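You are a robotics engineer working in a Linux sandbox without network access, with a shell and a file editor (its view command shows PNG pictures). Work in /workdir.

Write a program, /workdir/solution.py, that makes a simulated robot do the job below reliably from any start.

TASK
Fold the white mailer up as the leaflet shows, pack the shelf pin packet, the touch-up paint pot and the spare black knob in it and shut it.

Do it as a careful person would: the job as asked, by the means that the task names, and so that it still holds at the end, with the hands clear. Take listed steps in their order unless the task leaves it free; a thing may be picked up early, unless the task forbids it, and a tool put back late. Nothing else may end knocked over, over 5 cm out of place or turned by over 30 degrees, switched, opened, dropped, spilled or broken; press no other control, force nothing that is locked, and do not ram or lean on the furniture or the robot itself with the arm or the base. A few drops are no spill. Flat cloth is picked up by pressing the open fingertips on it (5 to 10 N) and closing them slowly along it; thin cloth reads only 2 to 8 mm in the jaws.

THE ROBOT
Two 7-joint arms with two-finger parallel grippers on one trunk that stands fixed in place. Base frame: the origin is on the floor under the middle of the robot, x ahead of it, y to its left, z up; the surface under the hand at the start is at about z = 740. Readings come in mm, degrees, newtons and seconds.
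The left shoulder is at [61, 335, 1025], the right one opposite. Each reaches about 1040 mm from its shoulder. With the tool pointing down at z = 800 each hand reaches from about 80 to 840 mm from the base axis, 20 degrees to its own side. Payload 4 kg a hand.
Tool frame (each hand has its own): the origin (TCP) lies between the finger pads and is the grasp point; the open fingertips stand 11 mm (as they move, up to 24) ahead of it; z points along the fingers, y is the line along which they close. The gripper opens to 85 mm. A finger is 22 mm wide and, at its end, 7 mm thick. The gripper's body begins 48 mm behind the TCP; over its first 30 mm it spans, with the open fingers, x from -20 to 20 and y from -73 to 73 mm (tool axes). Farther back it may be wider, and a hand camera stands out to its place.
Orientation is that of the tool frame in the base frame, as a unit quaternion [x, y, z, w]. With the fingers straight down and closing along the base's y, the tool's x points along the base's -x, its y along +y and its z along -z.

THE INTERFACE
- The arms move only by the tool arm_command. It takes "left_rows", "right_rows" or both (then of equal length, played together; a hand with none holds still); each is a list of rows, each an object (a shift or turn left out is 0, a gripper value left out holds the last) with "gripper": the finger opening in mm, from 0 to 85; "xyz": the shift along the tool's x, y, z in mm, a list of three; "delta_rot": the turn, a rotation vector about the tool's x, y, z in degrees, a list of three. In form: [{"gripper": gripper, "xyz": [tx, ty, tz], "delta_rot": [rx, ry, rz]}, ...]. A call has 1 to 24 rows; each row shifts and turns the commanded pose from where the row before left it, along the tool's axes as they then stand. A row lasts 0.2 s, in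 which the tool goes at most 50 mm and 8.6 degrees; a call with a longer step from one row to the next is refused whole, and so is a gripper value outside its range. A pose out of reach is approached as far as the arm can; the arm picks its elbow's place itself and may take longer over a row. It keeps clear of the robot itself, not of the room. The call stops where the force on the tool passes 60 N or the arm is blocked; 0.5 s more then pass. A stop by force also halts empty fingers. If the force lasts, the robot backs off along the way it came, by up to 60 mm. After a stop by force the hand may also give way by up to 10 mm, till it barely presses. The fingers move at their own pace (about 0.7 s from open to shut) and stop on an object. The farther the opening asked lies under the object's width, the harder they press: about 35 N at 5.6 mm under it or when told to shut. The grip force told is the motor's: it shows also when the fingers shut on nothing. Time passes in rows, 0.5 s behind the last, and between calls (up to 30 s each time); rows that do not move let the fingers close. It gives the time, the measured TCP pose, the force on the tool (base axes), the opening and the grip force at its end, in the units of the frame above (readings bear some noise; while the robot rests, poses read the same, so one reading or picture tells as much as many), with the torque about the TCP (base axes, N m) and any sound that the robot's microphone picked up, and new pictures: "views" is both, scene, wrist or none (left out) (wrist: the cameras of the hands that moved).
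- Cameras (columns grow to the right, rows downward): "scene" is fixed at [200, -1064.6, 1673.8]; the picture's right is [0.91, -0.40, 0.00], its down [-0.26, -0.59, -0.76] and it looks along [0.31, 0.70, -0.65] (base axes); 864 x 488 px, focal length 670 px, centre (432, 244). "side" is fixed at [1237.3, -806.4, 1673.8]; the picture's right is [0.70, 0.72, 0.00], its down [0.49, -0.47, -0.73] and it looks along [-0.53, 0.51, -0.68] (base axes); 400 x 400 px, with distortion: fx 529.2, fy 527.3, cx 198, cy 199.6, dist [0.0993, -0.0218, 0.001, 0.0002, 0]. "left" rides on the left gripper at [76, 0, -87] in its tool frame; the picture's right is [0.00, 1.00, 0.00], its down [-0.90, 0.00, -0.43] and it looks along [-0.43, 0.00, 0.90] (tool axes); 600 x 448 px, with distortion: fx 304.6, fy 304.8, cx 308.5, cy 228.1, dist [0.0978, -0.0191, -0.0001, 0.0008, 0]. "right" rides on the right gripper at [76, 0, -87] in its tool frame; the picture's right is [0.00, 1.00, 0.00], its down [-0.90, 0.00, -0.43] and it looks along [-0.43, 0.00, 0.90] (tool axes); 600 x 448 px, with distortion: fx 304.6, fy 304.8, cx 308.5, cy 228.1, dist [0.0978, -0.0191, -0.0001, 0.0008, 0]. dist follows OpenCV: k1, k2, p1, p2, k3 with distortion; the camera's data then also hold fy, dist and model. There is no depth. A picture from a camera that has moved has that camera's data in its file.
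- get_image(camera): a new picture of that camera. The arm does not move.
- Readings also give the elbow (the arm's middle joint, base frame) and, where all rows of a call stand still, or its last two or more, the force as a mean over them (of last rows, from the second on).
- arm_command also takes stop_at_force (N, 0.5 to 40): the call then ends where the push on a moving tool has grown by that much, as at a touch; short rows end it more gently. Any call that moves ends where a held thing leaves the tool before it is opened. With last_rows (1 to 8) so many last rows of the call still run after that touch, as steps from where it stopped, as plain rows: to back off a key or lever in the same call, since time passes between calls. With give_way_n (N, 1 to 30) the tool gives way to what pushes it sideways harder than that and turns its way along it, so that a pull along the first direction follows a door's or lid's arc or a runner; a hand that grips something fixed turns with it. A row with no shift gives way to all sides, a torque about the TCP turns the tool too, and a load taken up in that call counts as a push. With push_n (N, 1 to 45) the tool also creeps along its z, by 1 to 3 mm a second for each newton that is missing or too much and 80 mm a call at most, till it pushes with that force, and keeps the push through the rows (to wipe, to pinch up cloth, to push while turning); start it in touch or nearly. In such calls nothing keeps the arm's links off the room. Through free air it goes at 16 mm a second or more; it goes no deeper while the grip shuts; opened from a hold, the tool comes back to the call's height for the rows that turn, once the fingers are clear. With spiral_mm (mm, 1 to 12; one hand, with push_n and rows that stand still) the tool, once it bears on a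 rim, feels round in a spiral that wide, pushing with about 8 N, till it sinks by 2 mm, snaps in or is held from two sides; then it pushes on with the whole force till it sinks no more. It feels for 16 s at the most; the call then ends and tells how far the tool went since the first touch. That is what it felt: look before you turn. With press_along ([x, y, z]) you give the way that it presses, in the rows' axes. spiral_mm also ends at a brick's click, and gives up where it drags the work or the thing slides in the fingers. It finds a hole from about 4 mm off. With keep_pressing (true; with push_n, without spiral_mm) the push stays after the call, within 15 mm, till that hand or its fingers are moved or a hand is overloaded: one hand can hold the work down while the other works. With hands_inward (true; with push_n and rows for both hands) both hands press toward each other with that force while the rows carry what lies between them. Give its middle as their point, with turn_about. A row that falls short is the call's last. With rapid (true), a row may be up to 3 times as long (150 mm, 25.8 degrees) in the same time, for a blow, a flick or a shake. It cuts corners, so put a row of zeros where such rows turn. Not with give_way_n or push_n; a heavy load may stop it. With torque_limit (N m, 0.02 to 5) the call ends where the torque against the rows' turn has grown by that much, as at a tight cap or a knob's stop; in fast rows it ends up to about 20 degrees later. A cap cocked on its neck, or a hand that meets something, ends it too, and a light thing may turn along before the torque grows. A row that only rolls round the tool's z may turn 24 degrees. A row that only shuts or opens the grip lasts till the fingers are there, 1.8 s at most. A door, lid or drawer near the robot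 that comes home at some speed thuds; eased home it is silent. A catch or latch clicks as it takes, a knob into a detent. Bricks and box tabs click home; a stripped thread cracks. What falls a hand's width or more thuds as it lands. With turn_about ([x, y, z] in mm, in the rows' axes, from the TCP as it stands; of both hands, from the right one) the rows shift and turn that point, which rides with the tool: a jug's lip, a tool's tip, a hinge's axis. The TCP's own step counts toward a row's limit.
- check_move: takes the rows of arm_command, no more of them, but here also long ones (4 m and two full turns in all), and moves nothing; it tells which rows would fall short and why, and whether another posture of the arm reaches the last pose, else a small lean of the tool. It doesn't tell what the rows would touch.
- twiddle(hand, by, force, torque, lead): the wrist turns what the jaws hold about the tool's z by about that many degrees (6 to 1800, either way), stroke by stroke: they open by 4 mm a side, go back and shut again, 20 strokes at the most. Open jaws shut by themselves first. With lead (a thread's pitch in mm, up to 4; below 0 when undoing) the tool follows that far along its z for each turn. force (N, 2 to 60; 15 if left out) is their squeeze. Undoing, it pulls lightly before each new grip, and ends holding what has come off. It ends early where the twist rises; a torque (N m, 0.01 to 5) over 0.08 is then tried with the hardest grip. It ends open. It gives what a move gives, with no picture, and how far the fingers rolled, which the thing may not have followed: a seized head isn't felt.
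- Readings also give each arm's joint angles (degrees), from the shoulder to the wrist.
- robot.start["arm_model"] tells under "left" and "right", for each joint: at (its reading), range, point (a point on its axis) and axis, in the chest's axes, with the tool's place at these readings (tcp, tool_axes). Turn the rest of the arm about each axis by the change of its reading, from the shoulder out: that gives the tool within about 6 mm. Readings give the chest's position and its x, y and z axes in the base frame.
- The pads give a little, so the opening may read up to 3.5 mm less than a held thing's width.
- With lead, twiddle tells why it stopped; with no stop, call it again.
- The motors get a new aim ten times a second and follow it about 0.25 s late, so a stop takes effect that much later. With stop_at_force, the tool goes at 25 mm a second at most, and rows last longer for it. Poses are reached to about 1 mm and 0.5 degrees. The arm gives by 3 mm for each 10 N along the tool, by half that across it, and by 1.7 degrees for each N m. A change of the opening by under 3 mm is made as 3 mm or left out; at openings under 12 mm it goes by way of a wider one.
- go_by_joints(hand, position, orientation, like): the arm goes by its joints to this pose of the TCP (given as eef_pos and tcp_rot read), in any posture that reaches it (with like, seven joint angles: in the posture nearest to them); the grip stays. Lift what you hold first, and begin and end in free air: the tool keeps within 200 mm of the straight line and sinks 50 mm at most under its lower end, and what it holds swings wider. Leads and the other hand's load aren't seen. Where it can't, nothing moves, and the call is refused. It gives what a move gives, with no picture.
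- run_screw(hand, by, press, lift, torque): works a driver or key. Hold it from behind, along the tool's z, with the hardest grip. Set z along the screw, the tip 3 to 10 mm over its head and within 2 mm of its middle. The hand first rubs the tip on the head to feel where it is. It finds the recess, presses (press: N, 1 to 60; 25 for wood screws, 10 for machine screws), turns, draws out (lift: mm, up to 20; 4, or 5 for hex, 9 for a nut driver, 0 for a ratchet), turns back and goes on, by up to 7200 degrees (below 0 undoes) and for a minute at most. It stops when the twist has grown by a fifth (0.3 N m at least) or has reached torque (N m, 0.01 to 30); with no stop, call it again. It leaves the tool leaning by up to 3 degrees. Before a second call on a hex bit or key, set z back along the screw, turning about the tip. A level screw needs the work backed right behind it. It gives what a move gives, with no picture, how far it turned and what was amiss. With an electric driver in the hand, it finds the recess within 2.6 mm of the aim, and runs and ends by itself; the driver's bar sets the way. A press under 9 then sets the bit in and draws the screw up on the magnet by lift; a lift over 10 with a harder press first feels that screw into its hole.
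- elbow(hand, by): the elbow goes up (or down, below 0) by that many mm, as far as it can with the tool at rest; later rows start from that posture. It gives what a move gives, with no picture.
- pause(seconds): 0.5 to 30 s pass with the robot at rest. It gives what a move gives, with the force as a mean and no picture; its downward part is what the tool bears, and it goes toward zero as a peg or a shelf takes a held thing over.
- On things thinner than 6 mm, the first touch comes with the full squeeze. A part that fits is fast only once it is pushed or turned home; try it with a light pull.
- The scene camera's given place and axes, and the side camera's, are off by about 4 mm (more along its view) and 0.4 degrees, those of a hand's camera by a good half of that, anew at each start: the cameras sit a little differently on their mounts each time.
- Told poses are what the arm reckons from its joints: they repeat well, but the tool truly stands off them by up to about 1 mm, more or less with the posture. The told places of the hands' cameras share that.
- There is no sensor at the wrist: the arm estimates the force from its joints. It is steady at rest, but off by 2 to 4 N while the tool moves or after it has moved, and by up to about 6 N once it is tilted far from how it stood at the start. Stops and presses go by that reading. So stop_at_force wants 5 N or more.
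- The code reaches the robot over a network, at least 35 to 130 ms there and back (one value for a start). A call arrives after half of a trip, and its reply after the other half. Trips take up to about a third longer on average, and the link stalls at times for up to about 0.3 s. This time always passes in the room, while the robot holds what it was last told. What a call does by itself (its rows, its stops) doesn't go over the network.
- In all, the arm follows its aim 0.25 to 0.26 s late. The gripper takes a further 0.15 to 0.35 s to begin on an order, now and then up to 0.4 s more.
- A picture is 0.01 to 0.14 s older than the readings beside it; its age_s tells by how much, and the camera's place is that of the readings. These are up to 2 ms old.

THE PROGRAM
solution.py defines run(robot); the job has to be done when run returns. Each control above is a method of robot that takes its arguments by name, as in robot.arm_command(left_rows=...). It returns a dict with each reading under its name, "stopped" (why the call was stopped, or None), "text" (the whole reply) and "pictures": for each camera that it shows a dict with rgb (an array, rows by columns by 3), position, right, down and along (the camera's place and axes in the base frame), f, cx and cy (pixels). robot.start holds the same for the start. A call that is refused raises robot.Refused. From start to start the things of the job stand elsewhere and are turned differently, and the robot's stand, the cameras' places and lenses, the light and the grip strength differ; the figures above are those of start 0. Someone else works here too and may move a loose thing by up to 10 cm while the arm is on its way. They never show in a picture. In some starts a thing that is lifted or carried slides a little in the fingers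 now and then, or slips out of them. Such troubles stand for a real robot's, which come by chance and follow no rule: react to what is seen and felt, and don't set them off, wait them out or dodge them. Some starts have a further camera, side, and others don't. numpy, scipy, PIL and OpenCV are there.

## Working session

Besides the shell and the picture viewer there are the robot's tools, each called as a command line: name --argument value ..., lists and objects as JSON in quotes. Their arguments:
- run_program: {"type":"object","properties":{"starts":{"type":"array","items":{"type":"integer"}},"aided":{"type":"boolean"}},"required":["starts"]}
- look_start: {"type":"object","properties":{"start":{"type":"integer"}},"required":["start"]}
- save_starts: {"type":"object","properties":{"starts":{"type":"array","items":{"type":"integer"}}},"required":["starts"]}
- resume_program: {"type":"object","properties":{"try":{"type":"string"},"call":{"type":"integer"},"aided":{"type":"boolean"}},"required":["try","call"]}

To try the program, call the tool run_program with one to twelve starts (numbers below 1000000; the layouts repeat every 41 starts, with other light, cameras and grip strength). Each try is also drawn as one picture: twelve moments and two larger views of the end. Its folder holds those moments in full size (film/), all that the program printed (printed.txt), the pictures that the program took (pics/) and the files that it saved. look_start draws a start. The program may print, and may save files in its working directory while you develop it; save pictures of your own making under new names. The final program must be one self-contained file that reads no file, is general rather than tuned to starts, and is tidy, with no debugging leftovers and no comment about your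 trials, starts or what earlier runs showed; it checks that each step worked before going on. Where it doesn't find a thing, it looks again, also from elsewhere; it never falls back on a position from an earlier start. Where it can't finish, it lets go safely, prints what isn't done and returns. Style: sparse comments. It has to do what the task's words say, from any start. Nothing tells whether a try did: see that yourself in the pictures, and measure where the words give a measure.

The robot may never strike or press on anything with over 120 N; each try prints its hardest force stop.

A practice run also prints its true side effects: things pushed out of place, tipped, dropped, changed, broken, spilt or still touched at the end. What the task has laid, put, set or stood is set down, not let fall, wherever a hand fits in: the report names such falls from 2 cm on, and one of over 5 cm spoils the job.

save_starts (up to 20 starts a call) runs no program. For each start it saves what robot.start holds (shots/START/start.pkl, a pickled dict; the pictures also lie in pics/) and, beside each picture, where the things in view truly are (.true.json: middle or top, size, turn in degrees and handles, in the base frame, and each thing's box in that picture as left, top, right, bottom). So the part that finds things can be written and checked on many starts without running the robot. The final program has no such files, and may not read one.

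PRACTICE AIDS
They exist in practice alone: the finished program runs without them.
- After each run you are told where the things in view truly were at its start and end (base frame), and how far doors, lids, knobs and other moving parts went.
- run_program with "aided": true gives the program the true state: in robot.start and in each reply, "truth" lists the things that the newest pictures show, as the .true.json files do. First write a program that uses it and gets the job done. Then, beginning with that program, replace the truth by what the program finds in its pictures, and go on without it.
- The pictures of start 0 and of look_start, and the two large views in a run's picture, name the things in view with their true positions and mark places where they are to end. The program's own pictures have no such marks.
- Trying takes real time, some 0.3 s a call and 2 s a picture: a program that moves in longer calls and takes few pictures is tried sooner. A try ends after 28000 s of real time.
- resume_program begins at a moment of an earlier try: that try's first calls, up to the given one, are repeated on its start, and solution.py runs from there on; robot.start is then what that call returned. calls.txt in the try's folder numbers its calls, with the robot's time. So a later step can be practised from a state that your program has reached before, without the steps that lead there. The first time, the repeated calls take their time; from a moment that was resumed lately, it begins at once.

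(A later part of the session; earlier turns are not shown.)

```bash
cd /workdir; cat src/c_view.py src/d_mailer.py
```

```text
CAMERA = vec(76, 0, -87)
BROWN = vec(0.61, 0.47, 0.37)
OWN_HAND = np.array([(268, 250), (340, 250), (358, 322), (425, 325), (600, 430), (600, 448), (0, 448), (0, 430),
                     (185, 325), (250, 322)])


class View:
    """A wrist picture. Its pale is 1 on lit white card and 0 on the table, in shade too."""

    def __init__(self, hand, picture, arms, error):
        self.hand, self.error = hand, error
        self.position = np.array(picture['position'], float)
        self.axes = np.column_stack([picture[k] for k in ('right', 'down', 'along')]).astype(float)
        self.focal = vec(picture['f'], picture.get('fy', picture['f']))
        self.centre = vec(picture['cx'], picture['cy'])
        self.dist = np.array(picture.get('dist', [0] * 5), float)
        rgb = cv2.GaussianBlur(picture['rgb'].astype(np.float32), (0, 0), 0.7)
        self.seen = self.unhidden(rgb.shape[:2], arms)
        self.rgb = rgb * (BROWN / self.table_colour(rgb)).astype(np.float32)
        self.pale = 2.5 * self.rgb[..., 2] - 1.5 * self.rgb[..., :2].max(2)

    def table_colour(self, rgb):
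        pixels = rgb[:320, 100:-100][self.seen[:320, 100:-100] > 0]
        r, g, b = pixels.T
        brown = pixels[(r > 1.18 * g) & (g > 1.12 * b) & (b > 0.4 * r) & (r > 50)]
        if len(brown) < 500:
            return BROWN * max(np.percentile(rgb, 97), 1)
        redness = brown[:, 0] / brown[:, 1]
        return np.median(brown[redness > np.percentile(redness, 85) - 0.08], 0)

    def unhidden(self, size, arms):
        mask = np.ones(size, np.uint8)
        apart = np.sign(OWN_HAND[:, :1] - 304) * (1.2, 0) * max(arms.width(self.hand) - SHUT, 0)
        cv2.fillPoly(mask, [(OWN_HAND + apart).astype(np.int32)], 0)
        other = OTHER[self.hand]
        joints = [arms.where(other, vec(x, 0, z)) for x, z in ((0, 15), (0, -45), (25, -130), (0, -310))]
        joints.append(arms.now[other + '_elbow'])
        steps = np.linspace(0, 4, 50)
        balls = np.column_stack([np.interp(steps, range(5), c) for c in np.array(joints).T])
        depths = (balls - self.position) @ self.axes[:, 2]
        for uv, depth, radius in zip(self.project(balls), depths, np.interp(steps, range(5), [25, 80, 95, 65, 70])):
            if depth > radius:
                cv2.circle(mask, tuple(int(c) for c in uv), int(self.focal[0] * radius / depth), 0, -1)
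        return mask

    def project(self, points, error=None):
        error = self.error[self.hand] if error is None else error
        local = ((np.asarray(points, float) - self.position) @ self.axes - error[:3]) @ turn(error[3:], 1)
        x, y = np.moveaxis(local[..., :2] / np.maximum(local[..., 2:], 1), -1, 0)
        k1, k2, p1, p2, k3 = self.dist
        r2 = np.minimum(x * x + y * y, 2.5)
        k = 1 + r2 * (k1 + r2 * (k2 + r2 * k3))
        x, y = np.clip(x, -3, 3), np.clip(y, -3, 3)
        bent = [x * k + 2 * p1 * x * y + p2 * (r2 + 2 * x * x), y * k + p1 * (r2 + 2 * y * y) + 2 * p2 * x * y]
        return self.centre + self.focal * np.stack(bent, -1)

    def read(self, image, uv):
        uv = np.asarray(uv, np.float32)
        shaped = uv if uv.ndim == 3 else uv[None]
        out = cv2.remap(image.astype(np.float32), shaped[..., 0], shaped[..., 1], cv2.INTER_LINEAR)
        return out if uv.ndim == 3 else out[0]

    def card(self):
        """From -1 on the table to 1 on card, and 0 where the robot is in the way."""
        return np.clip(self.pale / 0.2 - 1.6, -1, 1) * self.seen

    def cover(self, solids):
        """The pixels that these convex solids hide."""
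        mask = np.zeros_like(self.seen)
        for corners in solids:
            cv2.fillConvexPoly(mask, cv2.convexHull(np.round(self.project(corners) * 16).astype(np.int32)), 1, shift=4)
        return mask

    def edges(self, image, uv, normals, reach):
        """For each point, how far along its normal the image falls most steeply, and by how much."""
        steps = np.arange(-reach - 2, reach + 2.1, 0.5)
        line = uv[:, None] + normals[:, None] * steps[:, None]
        profile = self.read(image, line)
        fall = profile[:, :-4] - profile[:, 4:]
        steps, row = steps[2:-2], np.arange(len(uv))
        best = np.argmax((fall * (1 - 0.4 * (steps / reach) ** 2))[:, 2:-2], 1) + 2
        near = best[:, None] + np.arange(-2, 3)
        weight = np.maximum(fall[row[:, None], near] - 0.5 * fall[row, best][:, None], 1e-9)
        clear = self.read(self.seen, line).min(1) > 0.99
        return (steps[near] * weight).sum(1) / weight.sum(1), fall[row, best] * clear


def whole(*half):
    return list(half) + [(-x, y) for x, y in half[::-1]]


def die_cut():
    """Each panel of the flat mailer: its parent, a point of its crease, the way it points from there, its outline."""
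    cut = {'base': (None, (0, 0), (0, 1), whole((88.3, -56.5), (88.3, 56.5))),
           'front': ('base', (0, -56.5), (0, -1), whole((85, -115), (85, -56.5))),
           'back': ('base', (0, 56.5), (0, 1), whole((85, 56.5), (85, 115))),
           'lid': ('back', (0, 115.6), (0, 1), whole((77, 115), (77, 225.2))),
           'tuck': ('lid', (0, 225.2), (0, 1), whole((73, 225.2), (73, 256), (70, 267), (62, 275), (51, 278)))}
    for side in (1, -1):
        def add(name, parent, crease, *outline):
            cut[name] = (parent, (side * crease, 0), (side, 0), [(side * x, y) for x, y in outline])

        add(('outer', side), 'base', 88.3, (88.3, -57.5), (147.4, -57.5), (147.4, 57.5), (88.3, 57.5))
        add(('top', side), ('outer', side), 147.4, (147.4, -53.5), (154.1, -53.5), (154.1, 53.5), (147.4, 53.5))
        add(('inner', side), ('top', side), 154.1, (154.1, -53), (211, -50.5), (211, 50.5), (154.1, 53))
        add(('wing', side), 'lid', 77, (77, 116), (92, 121), (104, 131), (116, 146), (127, 164), (127, 201), (77, 218))
        for end, wall in ((-1, 'front'), (1, 'back')):
            add(('ear', side, end), wall, 85,
                *[(x, end * y) for x, y in ((85, 59), (137, 59), (137, 97), (112, 111), (85, 112.5))])
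    return {name: (parent, vec(*crease, 1.5), np.cross(vec(*way, 0), UP), np.array([(x, y, 1.5) for x, y in outline]))
            for name, (parent, crease, way, outline) in cut.items()}


PANELS = die_cut()
SIDE_WALL = ('outer', 'top', 'inner')


def rim(corners, spacing=6):
    """Points along an outline, clear of its corners, with the outline's direction at each."""
    points, ways = [], []
    for a, b in zip(corners, np.roll(corners, -1, 0)):
        length = np.linalg.norm(b - a)
        n = int(length / spacing)
        points += [a + (b - a) * (k + 1) / (n + 1) for k in range(n)]
        ways += [(b - a) / length] * n
    return np.array(points), np.array(ways)


RIMS = {name: rim(panel[3]) for name, panel in PANELS.items()}


def panel_poses(frame, folds):
    poses = {None: (frame.axes, frame.origin)}
    for name, (parent, crease, axis, _) in PANELS.items():
        R, t = poses[parent]
        if folds.get(name):
            bend = turn(axis, folds[name])
            R, t = R @ bend, t + R @ (crease - bend @ crease)
        poses[name] = R, t
    return poses


def slabs(frame, folds):
    poses = panel_poses(frame, folds)
    return [np.vstack([panel[3] + 1.5 * UP, panel[3] - 1.5 * UP]) @ poses[name][0].T + poses[name][1]
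            for name, panel in PANELS.items()]


def silhouette(view, frame, folds):
    """Points of the card that bound its picture: by panel, with their pixels and outward normals."""
    poses, cover = panel_poses(frame, folds), view.cover(slabs(frame, folds))
    points, pixels, normals = {}, [], []
    for name, (middle, ways) in RIMS.items():
        R, t = poses[name]
        faces = [view.project((middle + z * UP) @ R.T + t) for z in (1.5, -1.5)]
        along = view.project((middle + 1.5 * UP + ways) @ R.T + t) - faces[0]
        normal = along[:, ::-1] * (1, -1) / np.linalg.norm(along, axis=1, keepdims=True)
        centre = (faces[0] + faces[1]) / 2
        ahead, behind = (view.read(cover, centre + d * normal) for d in (3, -3))
        normal *= np.where(ahead > behind, -1, 1)[:, None]
        upper = ((faces[0] - faces[1]) * normal).sum(1) > 0
        keep = (abs(ahead - behind) > 0.95) & (view.read(cover, centre + 5 * normal) < 0.05)
        points[name] = (middle + np.where(upper, 1.5, -1.5)[:, None] * UP)[keep]
        pixels.append(np.where(upper[:, None], *faces)[keep])
        normals.append(normal[keep])
    return points, np.vstack(pixels), np.vstack(normals)


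def fit_mailer(views, frame, folds, calibrate=False):
    """Fits the outline to edges in the views. Returns the frame, the folds and the share of the outline met."""
    loose = [name for name in folds if folds[name] and name[0] not in SIDE_WALL]
    error = views[0].error
    hands = sorted({view.hand for view in views})
    prior = [vec(*frame.origin[:2], frame.yaw), [folds[name] for name in loose], np.zeros(len(hands))]
    spread = [(50, 50, 20), [4] * len(loose), [0.7] * len(hands)]
    if calibrate:
        prior.append(np.zeros(6 * len(hands)))
        spread.append((1.5, 1.5, 2, 0.2, 0.2, 0.2) * len(hands))
    cuts, prior, spread = np.cumsum([len(p) for p in prior[:3]]), np.concatenate(prior), np.concatenate(spread)

    def unpack(p):
        place, angles, glare, errors = np.split(p, cuts)
        errors = dict(zip(hands, errors.reshape(-1, 6))) if calibrate else error
        angles = {**folds, **dict(zip(loose, angles))}
        return Frame(*place[:2], TABLE, place[2]), angles, dict(zip(hands, glare)), errors

    def misses(p, marks):
        place, angles, glare, errors = unpack(p)
        poses, out = panel_poses(place, angles), []
        for view, points, pixels, normals, good in marks:
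            world = np.vstack([q @ poses[name][0].T + poses[name][1] for name, q in points.items()])
            out.append((((view.project(world, errors[view.hand]) - pixels) * normals).sum(1) + glare[view.hand])[good])
        return np.concatenate(out)

    def softened(p, marks, scale):
        miss = misses(p, marks)
        return np.concatenate([np.sign(miss) * scale * np.sqrt(np.log1p((miss / scale) ** 2)), (p - prior) / spread])

    p = prior
    for reach in (9, 6, 4, 3):
        place, angles, _, errors = unpack(p)
        error.update(errors)
        marks, total = [], 0
        for view in views:
            points, pixels, normals = silhouette(view, place, angles)
            if len(pixels):
                shift, fall = view.edges(view.pale, pixels, normals, reach)
                marks.append((view, points, pixels + shift[:, None] * normals, normals, fall > 0.12))
                total += np.count_nonzero(fall)
        if sum(mark[4].sum() for mark in marks) < 25:
            return frame, folds, 0
        p = optimize.least_squares(softened, p, x_scale=np.minimum(spread, 2), args=(marks, reach / 4), max_nfev=15).x
    place, angles, _, errors = unpack(p)
    error.update(errors)
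    return place, angles, np.count_nonzero(abs(misses(p, marks)) < 1.5) / total


def search_mailer(views, folds, around, radius, yaws):
    """The frame near a place whose silhouette matches the views best."""
    cell, half = 4, 110
    steps = np.arange(-half - radius // cell, half + radius // cell + 1) * cell
    x, y = np.meshgrid(steps, steps)
    table = np.stack([x, y, 0 * x], -1) + around
    maps = [view.read(view.card(), view.project(table)) for view in views]
    best = (-np.inf, None)
    for yaw in yaws:
        solids, score = slabs(Frame(*around, yaw), folds), 0
        for view, seen in zip(views, maps):
            shape = np.zeros((2 * half + 1,) * 2, np.uint8)
            for corners in solids:
                rays = corners - view.position
                cast = view.position + rays * ((around[2] - view.position[2]) / rays[:, 2:]) - around
                cv2.fillConvexPoly(shape, cv2.convexHull(np.round(cast[:, :2] / cell + half).astype(np.int32)), 1)
            ring = cv2.dilate(shape, np.ones((9, 9), np.uint8)) - shape
            weights = shape / shape.sum() - ring / ring.sum()
            score = score + cv2.matchTemplate(seen, weights.astype(np.float32), cv2.TM_CCORR)
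        _, top, _, (i, j) = cv2.minMaxLoc(score)
        if top > best[0]:
            best = (top, Frame(*table[j + half, i + half], yaw))
    return best[1]


def gauge(views, frame, folds, name):
    """The fold of one panel that matches the views best; where it cannot be seen, the one expected."""
    cards = [view.card() for view in views]

    def score(angle):
        solids = slabs(frame, {**folds, name: angle})
        return sum((card * view.cover(solids)).sum() for view, card in zip(views, cards)) - abs(angle - folds[name])

    return max([folds[name], *range(0, 112, 4)], key=score)
```

```bash
cd /workdir; cat src/f_route.py src/g_bench.py
```

```text
def patch(x0, x1, y0, y1):
    return np.array([(x, y, 0) for x in (x0, x1) for y in (y0, y1)], float)


class Router:
    """Finds ways for the mailer over the table that keep it off the things, the leaflet and the cloth."""

    def __init__(self, table, things, folds):
        self.table = table
        self.solid = np.clip(20 - table.standing, 0, 30)
        for name, frame in things.items():
            self.solid += np.clip(RADIUS[name] + 16 - np.linalg.norm(table.cells - frame.origin, axis=2), 0, None)
        self.cloth = np.clip(-table.cloth, 0, None) * 0.02
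        self.void = np.clip(25 - table.inside, 0, 40) * 0.3
        self.shape = [slab for slab in slabs(Frame(0, 0, 0, 0), folds) if slab[:, 2].min() < 35]

    def load(self, field, shapes, yaw):
        """For each place of the mailer, how much of the field these shapes cover."""
        half = 90
        kernel = np.zeros((2 * half + 1,) * 2, np.float32)
        for corners in shapes:
            cells = (corners @ turn(UP, yaw).T)[:, 1::-1] / self.table.cell + half
            cv2.fillConvexPoly(kernel, cv2.convexHull(np.round(cells).astype(np.int32)), 1)
        return cv2.filter2D(field.astype(np.float32), -1, kernel, borderType=cv2.BORDER_REPLICATE)

    def passing(self, yaw):
        return self.load(self.solid + self.cloth, self.shape, yaw) + self.load(self.void, [PANELS['base'][3]], yaw)

    def ending(self, yaw, xs, ys, zones):
        """xs and ys: least, best and most. zones: patches the hands need, with weights for things and cloth."""
        cells = self.table.cells
        arm = np.linalg.norm((cells + 85 * EY - SHOULDER['left'])[..., :2], axis=2)
        cost = 2 * self.passing(yaw) + 0.5 * np.clip(arm - (REACH - 20), 0, None) ** 2
        for values, (least, best, most) in zip(np.moveaxis(cells, -1, 0), (xs, ys)):
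            cost += 0.002 * (values - best) ** 2 + 0.5 * (values - np.clip(values, least, most)) ** 2
        for zone, solid, cloth in zones:
            cost += self.load(solid * self.solid + cloth * np.clip(8 - self.table.cloth, 0, 20), [zone], yaw)
        return cost

    def gain(self, start, yaw, *wishes):
        """How much better the best place is than the present one."""
        return self.table.at(self.ending(start.yaw, *wishes), start.origin[None])[0] - self.ending(yaw, *wishes).min()

    def way(self, start, yaw, *wishes):
        swing, best = wrap(yaw - start.yaw), (np.inf, None)
        stride = 0.015 * (np.arange(-8, 9) * self.table.cell) ** 2
        ending = self.ending(yaw, *wishes)
        for swing in [swing] + [swing - 360 * np.sign(swing)] * bool(abs(swing) > 110):
            yaws = start.yaw + swing * np.r_[[0] * 4, np.linspace(0, 1, math.ceil(abs(swing) / 10) + 1), [1] * 4]
            ahead = [ending]
            for a in yaws[-2::-1]:
                least = ndimage.grey_erosion(ahead[0], structure=-stride[:, None])
                ahead.insert(0, ndimage.grey_erosion(least, structure=-stride[None]) + 0.5 * self.passing(a))
            place, frames = start.origin, []
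            for a, costs in zip(yaws, ahead):
                costs = costs + 0.015 * np.sum((self.table.cells - place) ** 2, 2)
                place = self.table.cells[np.unravel_index(costs.argmin(), costs.shape)]
                frames.append(Frame(*place, a))
            total = self.table.at(ahead[0], start.origin[None])[0] + abs(swing)
            if total < best[0]:
                best = (total, frames)
        return best[1]


PARK = {'left': vec(400, 400, 1060), 'right': vec(400, -540, 1060)}
POSTURE = [-19, 16, -45, 86, 11, 82, -26]


class Bench:
    """What is known of the table, and the moves that find it out."""

    def __init__(self, robot):
        self.robot, self.arms = robot, Arms(robot)
        self.error = {hand: np.zeros(6) for hand in HANDS}
        self.box, self.table, self.things, self.packed = None, None, {}, set()
        self.folds, self.tabs = dict.fromkeys(PANELS, 0), {1: 0, -1: 0}

    def go(self, hand, *spots, **options):
        return self.arms.move({hand: list(spots)}, **options)

    def ease(self, hand, *spots, step=5, swing=8):
        """A move that should meet no more than the spring of the card."""
        if self.go(hand, *spots, step=step, swing=swing, stop_at_force=22):
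            raise Failed('the card is caught')

    def lift(self, hand, by=50):
        self.go(hand, self.arms.shifted(hand, UP * 15), step=5)
        self.go(hand, reachable(hand, self.arms.shifted(hand, UP * by)))

    def mailer(self):
        return slabs(self.box, self.folds)

    def travel(self, ways):
        """Each hand goes to its spot over the top of everything."""
        clear = max([TABLE + 50] + [slab[:, 2].max() for slab in self.mailer()]) + 45 if self.box else TABLE + 280
        routes = {}
        for hand, spot in ways.items():
            start, end = self.arms.told(hand), spot.place_of(TIP)
            over = [Spot([*start[:2], max(start[2], clear)], self.arms.att[hand]),
                    Spot([*end[:2], max(end[2], clear)], spot.att, grip=spot.grip)]
            routes[hand] = [reachable(hand, s) for s in over] + [spot]
        self.arms.move(routes)

    def park(self, *hands):
        away = [hand for hand in hands if np.linalg.norm(self.arms.pos[hand] - PARK[hand]) > 10]
        self.travel({hand: Spot(PARK[hand], aim(0), TCP) for hand in away})

    def settle_arms(self):
        """Both arms take the elbow-up posture from which all later moves start."""
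        waiting = ['right', 'left', 'right', 'left']
        while waiting:
            hand = waiting.pop(0)
            try:
                self.arms.note(self.robot.go_by_joints(hand=hand, position=PARK[hand].tolist(),
                                                       orientation=[1, 0, 0, 0], like=POSTURE))
                waiting = [h for h in waiting if h != hand]
            except self.robot.Refused:
                self.go(hand, Spot(PARK[hand], self.arms.att[hand], TCP))
            self.arms.adopt(hand)

    def view(self, hand):
        self.arms.wait(0.5)
        return View(hand, self.robot.get_image(camera=hand)['pictures'][hand], self.arms, self.error)

    def look(self, hand, target, bearing=None, height=400):
        if bearing is None:
            bearing = bearing_of(target[:2] - SHOULDER[hand][:2])
        eye = vec(*target[:2], TABLE + height) - 0.18 * height * heading(bearing)
        self.travel({hand: reachable(hand, Spot(eye, aim(bearing, bearing + 180, 20), CAMERA, SHUT))})
        return self.view(hand)

    def look_round(self, looks):
        views = []
        for hand, x, y, bearing in looks:
            self.park(OTHER[hand])
            views.append(self.look(hand, vec(x, y), bearing, 450))
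        return views

    def survey(self):
        """Finds the flat mailer and the things, and trues the hand cameras on the mailer's outline."""
        views = []
        for looks in ([('right', 650, -330, -15), ('right', 560, -200, 85), ('left', 560, -40, -100), ('left', 680, 40, 0)],
                      [('left', 480, 150, 20), ('left', 760, 170, -20), ('right', 480, -250, 30), ('right', 760, -150, 20)]):
            views += self.look_round(looks)
            box = search_mailer(views, {}, vec(560, -150, TABLE), 300, range(0, 360, 4))
            box, _, share = fit_mailer(views, box, {}, calibrate=True)
            if share > 0.7:
                self.box = box
                self.table = Table(views, self.mailer())
                self.things = find_things(views, list(SOLIDS), self.mailer(), self.table)
                if len(self.things) == len(SOLIDS):
                    return
        if not self.box:
            raise Failed('the mailer was not found')

    def read_mailer(self, views, panels=(), radius=120, swing=40):
        """Updates the mailer's place and the folds of the named panels. Returns whether the views bear them out."""
        box, folds = self.box, dict(self.folds)
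        for _ in range(2):
            for name in panels:
                folds[name] = gauge(views, box, {**folds, name: self.folds[name]}, name)
            last, box = box, search_mailer(views, folds, box.origin, radius, box.yaw + np.arange(-swing, swing + 1, 4))
            box, folds, share = fit_mailer(views, box, folds)
            if not panels or np.linalg.norm(box.origin - last.origin) < 6:
                break
        if share > 0.6:
            self.box, self.folds = box, folds
        return share > 0.6

    def aside(self, hand):
        return Spot([430, self.box.origin[1] + 400 * SIDE[hand], TABLE + 280], aim(0, 90 * SIDE[hand], 10), grip=SHUT)

    def inspect(self, hand, *panels, at=(0, 0), height=400, held=False):
        """One hand looks at the mailer, from other sides too where that is not enough."""
        if not held:
            self.travel({OTHER[hand]: self.aside(OTHER[hand])})
        views = [self.look(hand, self.box.out([*at, 0]), 0, height)]
        if self.read_mailer(views, panels):
            return views
        ahead = bearing_of(self.box.origin - SHOULDER[hand])
        for swing in (35, -35):
            views.append(self.look(hand, self.box.origin, ahead + swing, 450))
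            if self.read_mailer(views, panels, 240, 180):
                return views
        raise Failed('the mailer was not found again')
```

```bash
cd /workdir; cat src/h_fold.py
```

```text
class Fold(Bench):
    """The folds, in the mailer's frame: X to its right, Y toward the lid."""
    held = None

    def router(self):
        return Router(self.table, self.things, self.folds)

    def flat_wishes(self, *zones):
        near = self.table.near
        return (near + 165, near + 180, 625), (-260, -130, 40), zones

    def stroke(self, router, frames, ends):
        """Fingertip spots that drag the mailer by two of its points through as many of the frames as they can."""
        start, table, pivot = self.box, self.table, (ends[0] + ends[1]) / 2
        stroke = []
        for frame in [start] + frames:
            # The card slips under the fingers, so they go farther than it has to.
            middle = start.out(pivot) + (frame.out(pivot) - start.out(pivot)) / 0.8
            tips = middle + (ends - pivot) @ turn(UP, start.yaw + (frame.yaw - start.yaw) / 0.68).T
            if abs(wrap(bearing_of(tips[0] - tips[1]) - 90)) > 52 or np.linalg.norm(tips - start.out(ends), axis=1).max() > 150:
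                break
            atts = [aim(90 * SIDE[hand], 120 * SIDE[hand], 24) for hand in HANDS]
            spots = {hand: Spot(tip + UP * sole(att), att, grip=SHUT) for hand, tip, att in zip(HANDS, tips, atts)}
            if (min(table.at(table.inside, tips)) < 18 or min(table.at(table.cloth, tips)) < 12
                    or min(table.at(table.standing, tips)) < 70 or max(table.at(router.solid, tips)) > 0
                    or any(np.linalg.norm(stretch(hand, spot)) > REACH for hand, spot in spots.items())):
                break
            stroke.append(spots)
        return stroke

    def drag(self, router, frames):
        """Two fingertips drag the flat mailer. They press near panel corners, where it turns most easily."""
        points = [vec(*p, 3) for p in whole((72, -88), (76, -46), (76, 46), (62, 112), (60, 205), (104, -76), (104, 76), (135, 0))]
        pairs = [np.array([p, q]) for p in points for q in points if 155 < np.linalg.norm(p - q) < 300]
        pairs.sort(key=lambda ends: np.linalg.norm(ends.mean(0) - 50 * EY) - 0.5 * np.linalg.norm(ends[0] - ends[1]))
        stroke = max((self.stroke(router, frames, ends) for ends in pairs), key=len)
        if len(stroke) < 2:
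            raise Failed('there is no room to drag the mailer')
        self.travel({hand: stroke[0][hand].moved(15 * UP) for hand in HANDS})
        self.arms.move({hand: [stroke[0][hand].moved(-5 * UP)] for hand in HANDS}, step=6)
        self.arms.move({hand: [spots[hand].moved(-5 * UP) for spots in stroke[:1] * 4 + stroke] for hand in HANDS},
                       step=12, push_n=14)
        self.arms.back_off(*HANDS)

    def lay_out(self):
        """Drags the flat mailer till its lid points to the right and its front edge is free."""
        wishes = self.flat_wishes((patch(-8, 68, -158, -100), 3, 0.3), (patch(-20, 60, 265, 322), 3, 0.03))
        for strokes in range(14):
            router = self.router()
            if abs(wrap(self.box.yaw - 180)) < 7 and router.gain(self.box, 180, *wishes) < 40 + 10 * strokes:
                return
            self.drag(router, router.way(self.box, 180, *wishes))
            self.inspect('right', at=(0, 60))
        raise Failed('the flat mailer could not be turned')

    def touch(self, x, y, z, att):
        """The lowest corner of the shut fingertips at this height."""
        return self.box.spot([x, y, z + sole(att)], att, grip=SHUT)

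    def hold_down(self, hand, x, y, att, deep=9):
        self.go(hand, self.touch(x, y, 70, att), self.touch(x, y, 25, att))
        self.go(hand, self.touch(x, y, 3 - deep, att), step=5)

    def scoop(self, hand, x, edge):
        """One finger lifts the edge by friction, the other steps under it. The camera faces the lid."""
        S, out = self.box.spot, np.sign(edge)
        first, second = vec(-11 * out, 23.75, 22.5), vec(-11 * out, -23.75, 22.5)

        def att(yaw, roll, lean):
            return turned(aim(90 - out * yaw), (EY, -roll), (EX, -out * lean))

        def at(outward, z, dx=23.75):
            return [x + dx, edge + out * outward, z]

        level = att(5, 0, 0)
        self.go(hand, S(at(10, 80), level, first, 40), S(at(10, 12), level, first))
        self.go(hand, S(at(10, -1.5), level, first), S(at(-6, -1.5), level, first), S(at(-7, 15), level, first),
                S(at(-8, 32), level, first), S(at(-8, 32), att(5, 12, 0), first), S(at(-7, 32), att(5, 12, 45), first),
                S(at(-5, 32), att(-8, 12, 45), first), S(at(-14, 18, -23.75), att(-8, 0, 45), second),
                S(at(-14, 18, -23.75), att(0, 0, 45), second), step=4, swing=5)
        self.go(hand, *[S(at(inward, z, 0), att(0, 0, lean), vec(-11 * out, 0, 24), SHUT)
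                        for inward, z, lean in ((-14, 18, 45), (-29, 31, 55))], step=4, swing=2)

    def wall_spot(self, out, x, angle, radius, lean):
        """The fingertip's upper edge on the outer face of the front (-1) or back (1) wall."""
        return self.box.spot([x, out * (56.5 + radius * cosd(angle) + 1.5 * sind(angle)),
                              1.5 + radius * sind(angle) - 1.5 * cosd(angle)],
                             aim(90, 90 * out, lean), vec(-11 * out, 0, 24))

    def push_wall(self, hand, out, x, angles, radius, leans, step=10):
        leans = np.interp(angles, [90, 140], leans)
        self.go(hand, *[self.wall_spot(out, x, a, radius, lean) for a, lean in zip(angles, leans)], step=step)

    def front_wall(self):
        """Creases are bent well past upright and held there, as the card springs back."""
        if self.folds['front'] < 30:
            self.lay_out()
        S = self.box.spot
        self.travel({'left': S([30, -135, 150], aim(90), grip=40), 'right': S([30, 170, 150], aim(90), grip=SHUT)})
        self.hold_down('right', 30, 170, aim(90))
        self.scoop('left', 30, -114.8)
        # The card would slip off the finger if let go, so the holder slides to the base in touch with it.
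        self.go('right', self.touch(30, 170, 1, aim(90)), step=3)
        self.go('right', *[self.touch(30, y, z, aim(90, 90, lean)) for y, z, lean in ((100, 1.5, 35), (55, 3, 35), (3, 7, 35))], step=8)
        self.go('right', self.touch(30, 3, -8, aim(90, 90, 35)), step=3)
        self.box = Frame(*self.box.out([0, -4, 0]), self.box.yaw)
        self.push_wall('left', -1, 30, np.linspace(45, 151, 15), 47, (50, 30))
        self.folds.update({'front': 88, ('ear', 1, -1): -16, ('ear', -1, -1): -16})
        self.arms.wait(9)
        self.push_wall('left', -1, 30, np.linspace(142, 55, 9), 47, (45, 30), step=15)
        self.arms.move({h: [self.arms.shifted(h, UP * 15), self.arms.shifted(h, UP * 110)] for h in HANDS}, step=15)

    def back_wall(self):
        wishes = self.flat_wishes((patch(-20, 60, 265, 322), 3, 1))
        if self.folds['back'] < 30 and self.router().gain(self.box, 180, *wishes) > 60:
            self.take_front_wall('left')
            self.slide('left', self.router().way(self.box, 180, *wishes))
            self.let_go('left')
            self.inspect('right', at=(0, 110))
        S, leaning = self.box.spot, aim(90, 0, 38)
        self.travel({'left': S([20, -15, 110], leaning, grip=SHUT), 'right': S([20, 290, 120], aim(90), grip=40)})
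        self.hold_down('left', 20, -15, leaning, 13)
        self.scoop('right', 20, 278)
        self.go('left', self.touch(20, -15, -1, leaning), step=3)
        self.go('left', self.touch(20, -15, 14, leaning), step=0.75)
        self.go('left', self.arms.shifted('left', UP * 30))
        self.hold_down('left', 140, 0, leaning, 15)
        self.folds.update({'back': 87, ('ear', 1, 1): -14, ('ear', -1, 1): -14})
        self.push_wall('right', 1, 20, np.linspace(15, 100, 18), 202, (48, 48), step=20)
        self.push_wall('right', 1, 20, np.linspace(95, 68, 6), 202, (52, 52), step=20)
        self.push_wall('right', 1, 50, np.linspace(68, 160, 13), 80, (52, 32), step=14)
        self.arms.wait(20)
        self.push_wall('right', 1, 50, np.linspace(150, 60, 10), 80, (52, 32), step=20)
        self.go('right', self.wall_spot(1, 50, 40, 170, 40))
        self.lift('left', 120)

    def wall_grip(self, hand, box, back=0, roll=0, grip=None):
        """Hand astride the front wall, leaning to its own side; roll raises the other side of the mailer."""
        side = SIDE[hand]
        rolled, pivot = turn(EY, side * roll), vec(side * 150, 0, 0)
        att = turned(aim(90 + 90 * side, 90 - 90 * side, 35), (EY, side * roll))
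        at = vec(side * (42 + back * sind(35)), -56.5, 32.5 + back * cosd(35))
        return box.spot(pivot + rolled @ (at - pivot), att, TIP, grip)

    def pinch(self, hand, spot):
        self.go(hand, spot.moved(0, grip=0))
        if not 0.8 < self.arms.width(hand) < 7:
            raise Failed('the card is not between the fingers')

    def take_front_wall(self, hand):
        outward = self.box.axes @ vec(0, -7, 0)
        self.travel({hand: self.wall_grip(hand, self.box, back=130, grip=46).moved(outward)})
        self.go(hand, self.wall_grip(hand, self.box, back=40).moved(outward))
        self.go(hand, self.wall_grip(hand, self.box).moved(outward), step=10)
        self.pinch(hand, self.wall_grip(hand, self.box))
        self.held = self.box

    def slide(self, hand, frames):
        way = [self.wall_grip(hand, frame).moved(1.5 * UP) for frame in frames]
        self.box = self.held = frames[-1]
        self.go(hand, *way, self.wall_grip(hand, self.held), step=20, swing=5, carrying=True)

    def let_go(self, hand):
        self.go(hand, self.wall_grip(hand, self.held, grip=24))
        self.go(hand, *[self.wall_grip(hand, self.held, back) for back in (50, 150)], step=20)

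    def flap_spot(self, hinge, angle, clear=0):
        """Fingertip on the outer face of an ear or wing folded by angle about its upright hinge."""
        side, end = np.sign(hinge[:2])
        along = vec(side * cosd(angle), -end * sind(angle), 0)
        normal = vec(side * sind(angle), end * cosd(angle), 0)
        bearing = 90 - 90 * side + side * end * np.interp(angle, [30, 150], [20, -20])
        att = aim(bearing, bearing, 42)
        R = matrix(att)
        reach = 11 * abs(R[:, 0] @ normal) + 9.5 * abs(R[:, 1] @ normal)
        return self.box.spot(hinge + 34 * along + (1.5 + reach + clear) * normal, att, grip=SHUT)

    def fold_flap(self, hand, name, hinge, most):
        outward = self.box.axes @ vec(SIDE[hand], 0, 0)
        start = self.flap_spot(hinge, -25, 25)
        self.travel({hand: start.moved(50 * outward + 100 * UP)})
        self.go(hand, start.moved(20 * outward))
        self.go(hand, self.flap_spot(hinge, -25, 12), *[self.flap_spot(hinge, a) for a in np.linspace(-10, most, 14)], step=10)
        self.folds[name] = 95
        self.arms.wait(7)
        self.go(hand, *[self.flap_spot(hinge, a) for a in np.linspace(145, 70, 6)], step=12)
        self.go(hand, self.arms.shifted(hand, 80 * outward + 60 * UP))

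    def set_lid(self, hand):
        """Leaning back, the lid lifts its ear into the side wall's way; leaning forward, it puts its wing there."""
        side = SIDE[hand]

        def at(back=0, bend=0, grip=None):
            att = turned(aim(90 - 90 * side, 90 - 90 * side, 45), (UP, side * bend), (EX, -6))
            return self.box.spot([side * (100 + back), 65 + 23 * sind(bend), 122 + back], att, TIP, grip)

        self.travel({hand: at(100, grip=80)})
        self.go(hand, at(40))
        self.go(hand, at(), step=12)
        self.pinch(hand, at())
        self.go(hand, at(bend=16), at(bend=16), swing=4)
        self.go(hand, at(bend=10, grip=30))
        self.go(hand, at(45, 10), at(100), step=15)

    def roll_in(self, hand):
        """Raises the side wall and rolls its inner half over the ears."""
        side, holder = SIDE[hand], OTHER[hand]

        def at(outward, z, lean, grip=SHUT):
            point = vec(0, side * (grip / 2 + 3.75), fingertip(grip))
            return self.box.spot([side * outward, 0, z], aim(270, 90 - 90 * side, lean), point, grip)

        def rising(a, grip):
            return at(88.3 + 106 * cosd(a) + 6 * sind(a), 1.5 + 106 * sind(a) - 6 * cosd(a), 45, grip)

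        def rolling(a):
            return at(85 - 45 * sind(a) + 6 * cosd(a), 60 + 45 * cosd(a) + 3 * sind(a), np.interp(a, [20, 110], [45, 5]), 52)

        if self.folds['inner', side] < 30:
            self.travel({hand: at(245, 110, 45)})
            self.go(holder, *[self.wall_grip(holder, self.held, roll=r) for r in (2, 4, 6, 8)], carrying=True)
            self.go(hand, at(240, 22, 45))
            self.go(hand, at(192, 22, 45), step=10)
            self.go(holder, self.wall_grip(holder, self.held), step=5, swing=2)
            self.ease(hand, *[rising(a, SHUT) for a in range(20, 61, 8)], *[rising(60, 52)] * 3,
                      *[rising(a, 52) for a in range(68, 101, 8)], *[rolling(a) for a in range(30, 61, 10)])
        else:
            self.travel({hand: at(170, 130, 45, 52)})
            self.ease(hand, at(160, 77, 45, 52), at(62, 80, 42, 52))
        self.ease(hand, *[rolling(a) for a in range(70, 121, 10)])
        self.folds.update({('outer', side): 52, ('top', side): 48, ('inner', side): 55})
        self.ease(hand, self.astride(side, 71, 29, 44), self.astride(side, 74.5, 20, 37), step=3, swing=2)

    def astride(self, side, outward, z, grip=None, y=0):
        return self.box.spot([side * outward, y, z], aim(270), grip=grip)

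    def lock_wall(self, hand):
        """Squeezes the doubled wall till its tabs stand in their slots, and presses on its top till both have clicked."""
        side = SIDE[hand]
        at = partial(self.astride, side)
        self.arms.clicks = self.tabs[side]
        for _ in range(4):
            self.ease(hand, at(76.5, 13, 33), at(76.5, 7), step=2)
            # The tabs ride up over the base, so the fingers rise with them as they close.
            self.go(hand, at(80, 10, 26), at(83, 13, 18), step=1)
            self.go(hand, at(84, 14, 0))
            if self.arms.width(hand) < 12:
                break
        else:
            raise Failed('the tabs did not reach their slots')
        self.go(hand, at(85, 14, 24))
        self.go(hand, at(85, 80), step=20)
        for y in (0, 25, -25):
            self.go(hand, at(85, 85, SHUT, y), *[at(85, 80, y=y)] * 3)
            free = self.arms.force(hand)[2]
            self.go(hand, at(85, 57, y=y), step=3)
            if self.arms.force(hand)[2] > free + 4:
                self.arms.press(hand, 24)
            self.tabs[side] = self.arms.clicks
            if self.tabs[side] >= 2:
                self.folds.update({(part, side): 90 for part in SIDE_WALL})
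                return

    def side(self, hand):
        """Ears and wall of one side, while the other hand holds the front wall."""
        side, holder, near = SIDE[hand], OTHER[hand], self.table.near
        zones = [(patch(side * 200, side * 265, -30, 30), 3, 0), (patch(side * 85, side * 165, -130, 130), 2, 0),
                 (patch(side * 100, side * 320, -190, 60), 0.15, 0), (patch(side * -40, side * -85, -95, -50), 2, 0)]
        self.travel({hand: self.aside(hand)})
        self.take_front_wall(holder)
        self.slide(holder, self.router().way(self.box, 90, (near + 90, near + 110, 545), (-330, -180, -20), zones))
        ears = [('ear', side, end) for end in (-1, 1)] if self.folds['inner', side] < 30 else []
        for tries in range(4):
            self.inspect(hand, *ears, at=(side * 150, 0), held=True)
            if np.linalg.norm(self.box.origin - self.held.origin) > 15 or abs(wrap(self.box.yaw - self.held.yaw)) > 8:
                raise Failed('the mailer slipped')
            flat = [ear for ear in ears if self.folds[ear] < 50]
            if not flat:
                break
            if tries == 3:
                raise Failed('an ear would not stay in')
            for ear in flat:
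                self.fold_flap(hand, ear, vec(side * 85, ear[2] * 58, 18), 165 if ear[2] > 0 else 160)
        self.set_lid(hand)
        self.roll_in(hand)
        self.folds.update(dict.fromkeys(ears + ['front', 'back'], 90))
        self.lock_wall(hand)
        self.let_go(holder)

    def lid_grip(self, hand, back=0, grip=None):
        """Hand astride the upright lid and its tuck flap, leaning to its own side."""
        side = SIDE[hand]
        return self.box.spot([side * (40 + back * sind(35)), 57.5, 163 + back * cosd(35)],
                             aim(90 + 90 * side, 90 - 90 * side, 35), TIP, grip)

    def wing(self, hand):
        holder, name = OTHER[hand], ('wing', SIDE[hand])
        self.travel({hand: self.aside(hand)})
        self.travel({holder: self.lid_grip(holder, 130, 50)})
        self.go(holder, self.lid_grip(holder, 90))
        self.go(holder, self.lid_grip(holder), step=15)
        self.pinch(holder, self.lid_grip(holder))
        self.fold_flap(hand, name, vec(SIDE[hand] * 77, 57.5, 128), 165)
        self.go(holder, self.lid_grip(holder, grip=30))
        self.go(holder, self.lid_grip(holder, 90), self.lid_grip(holder, 150), step=20)
```

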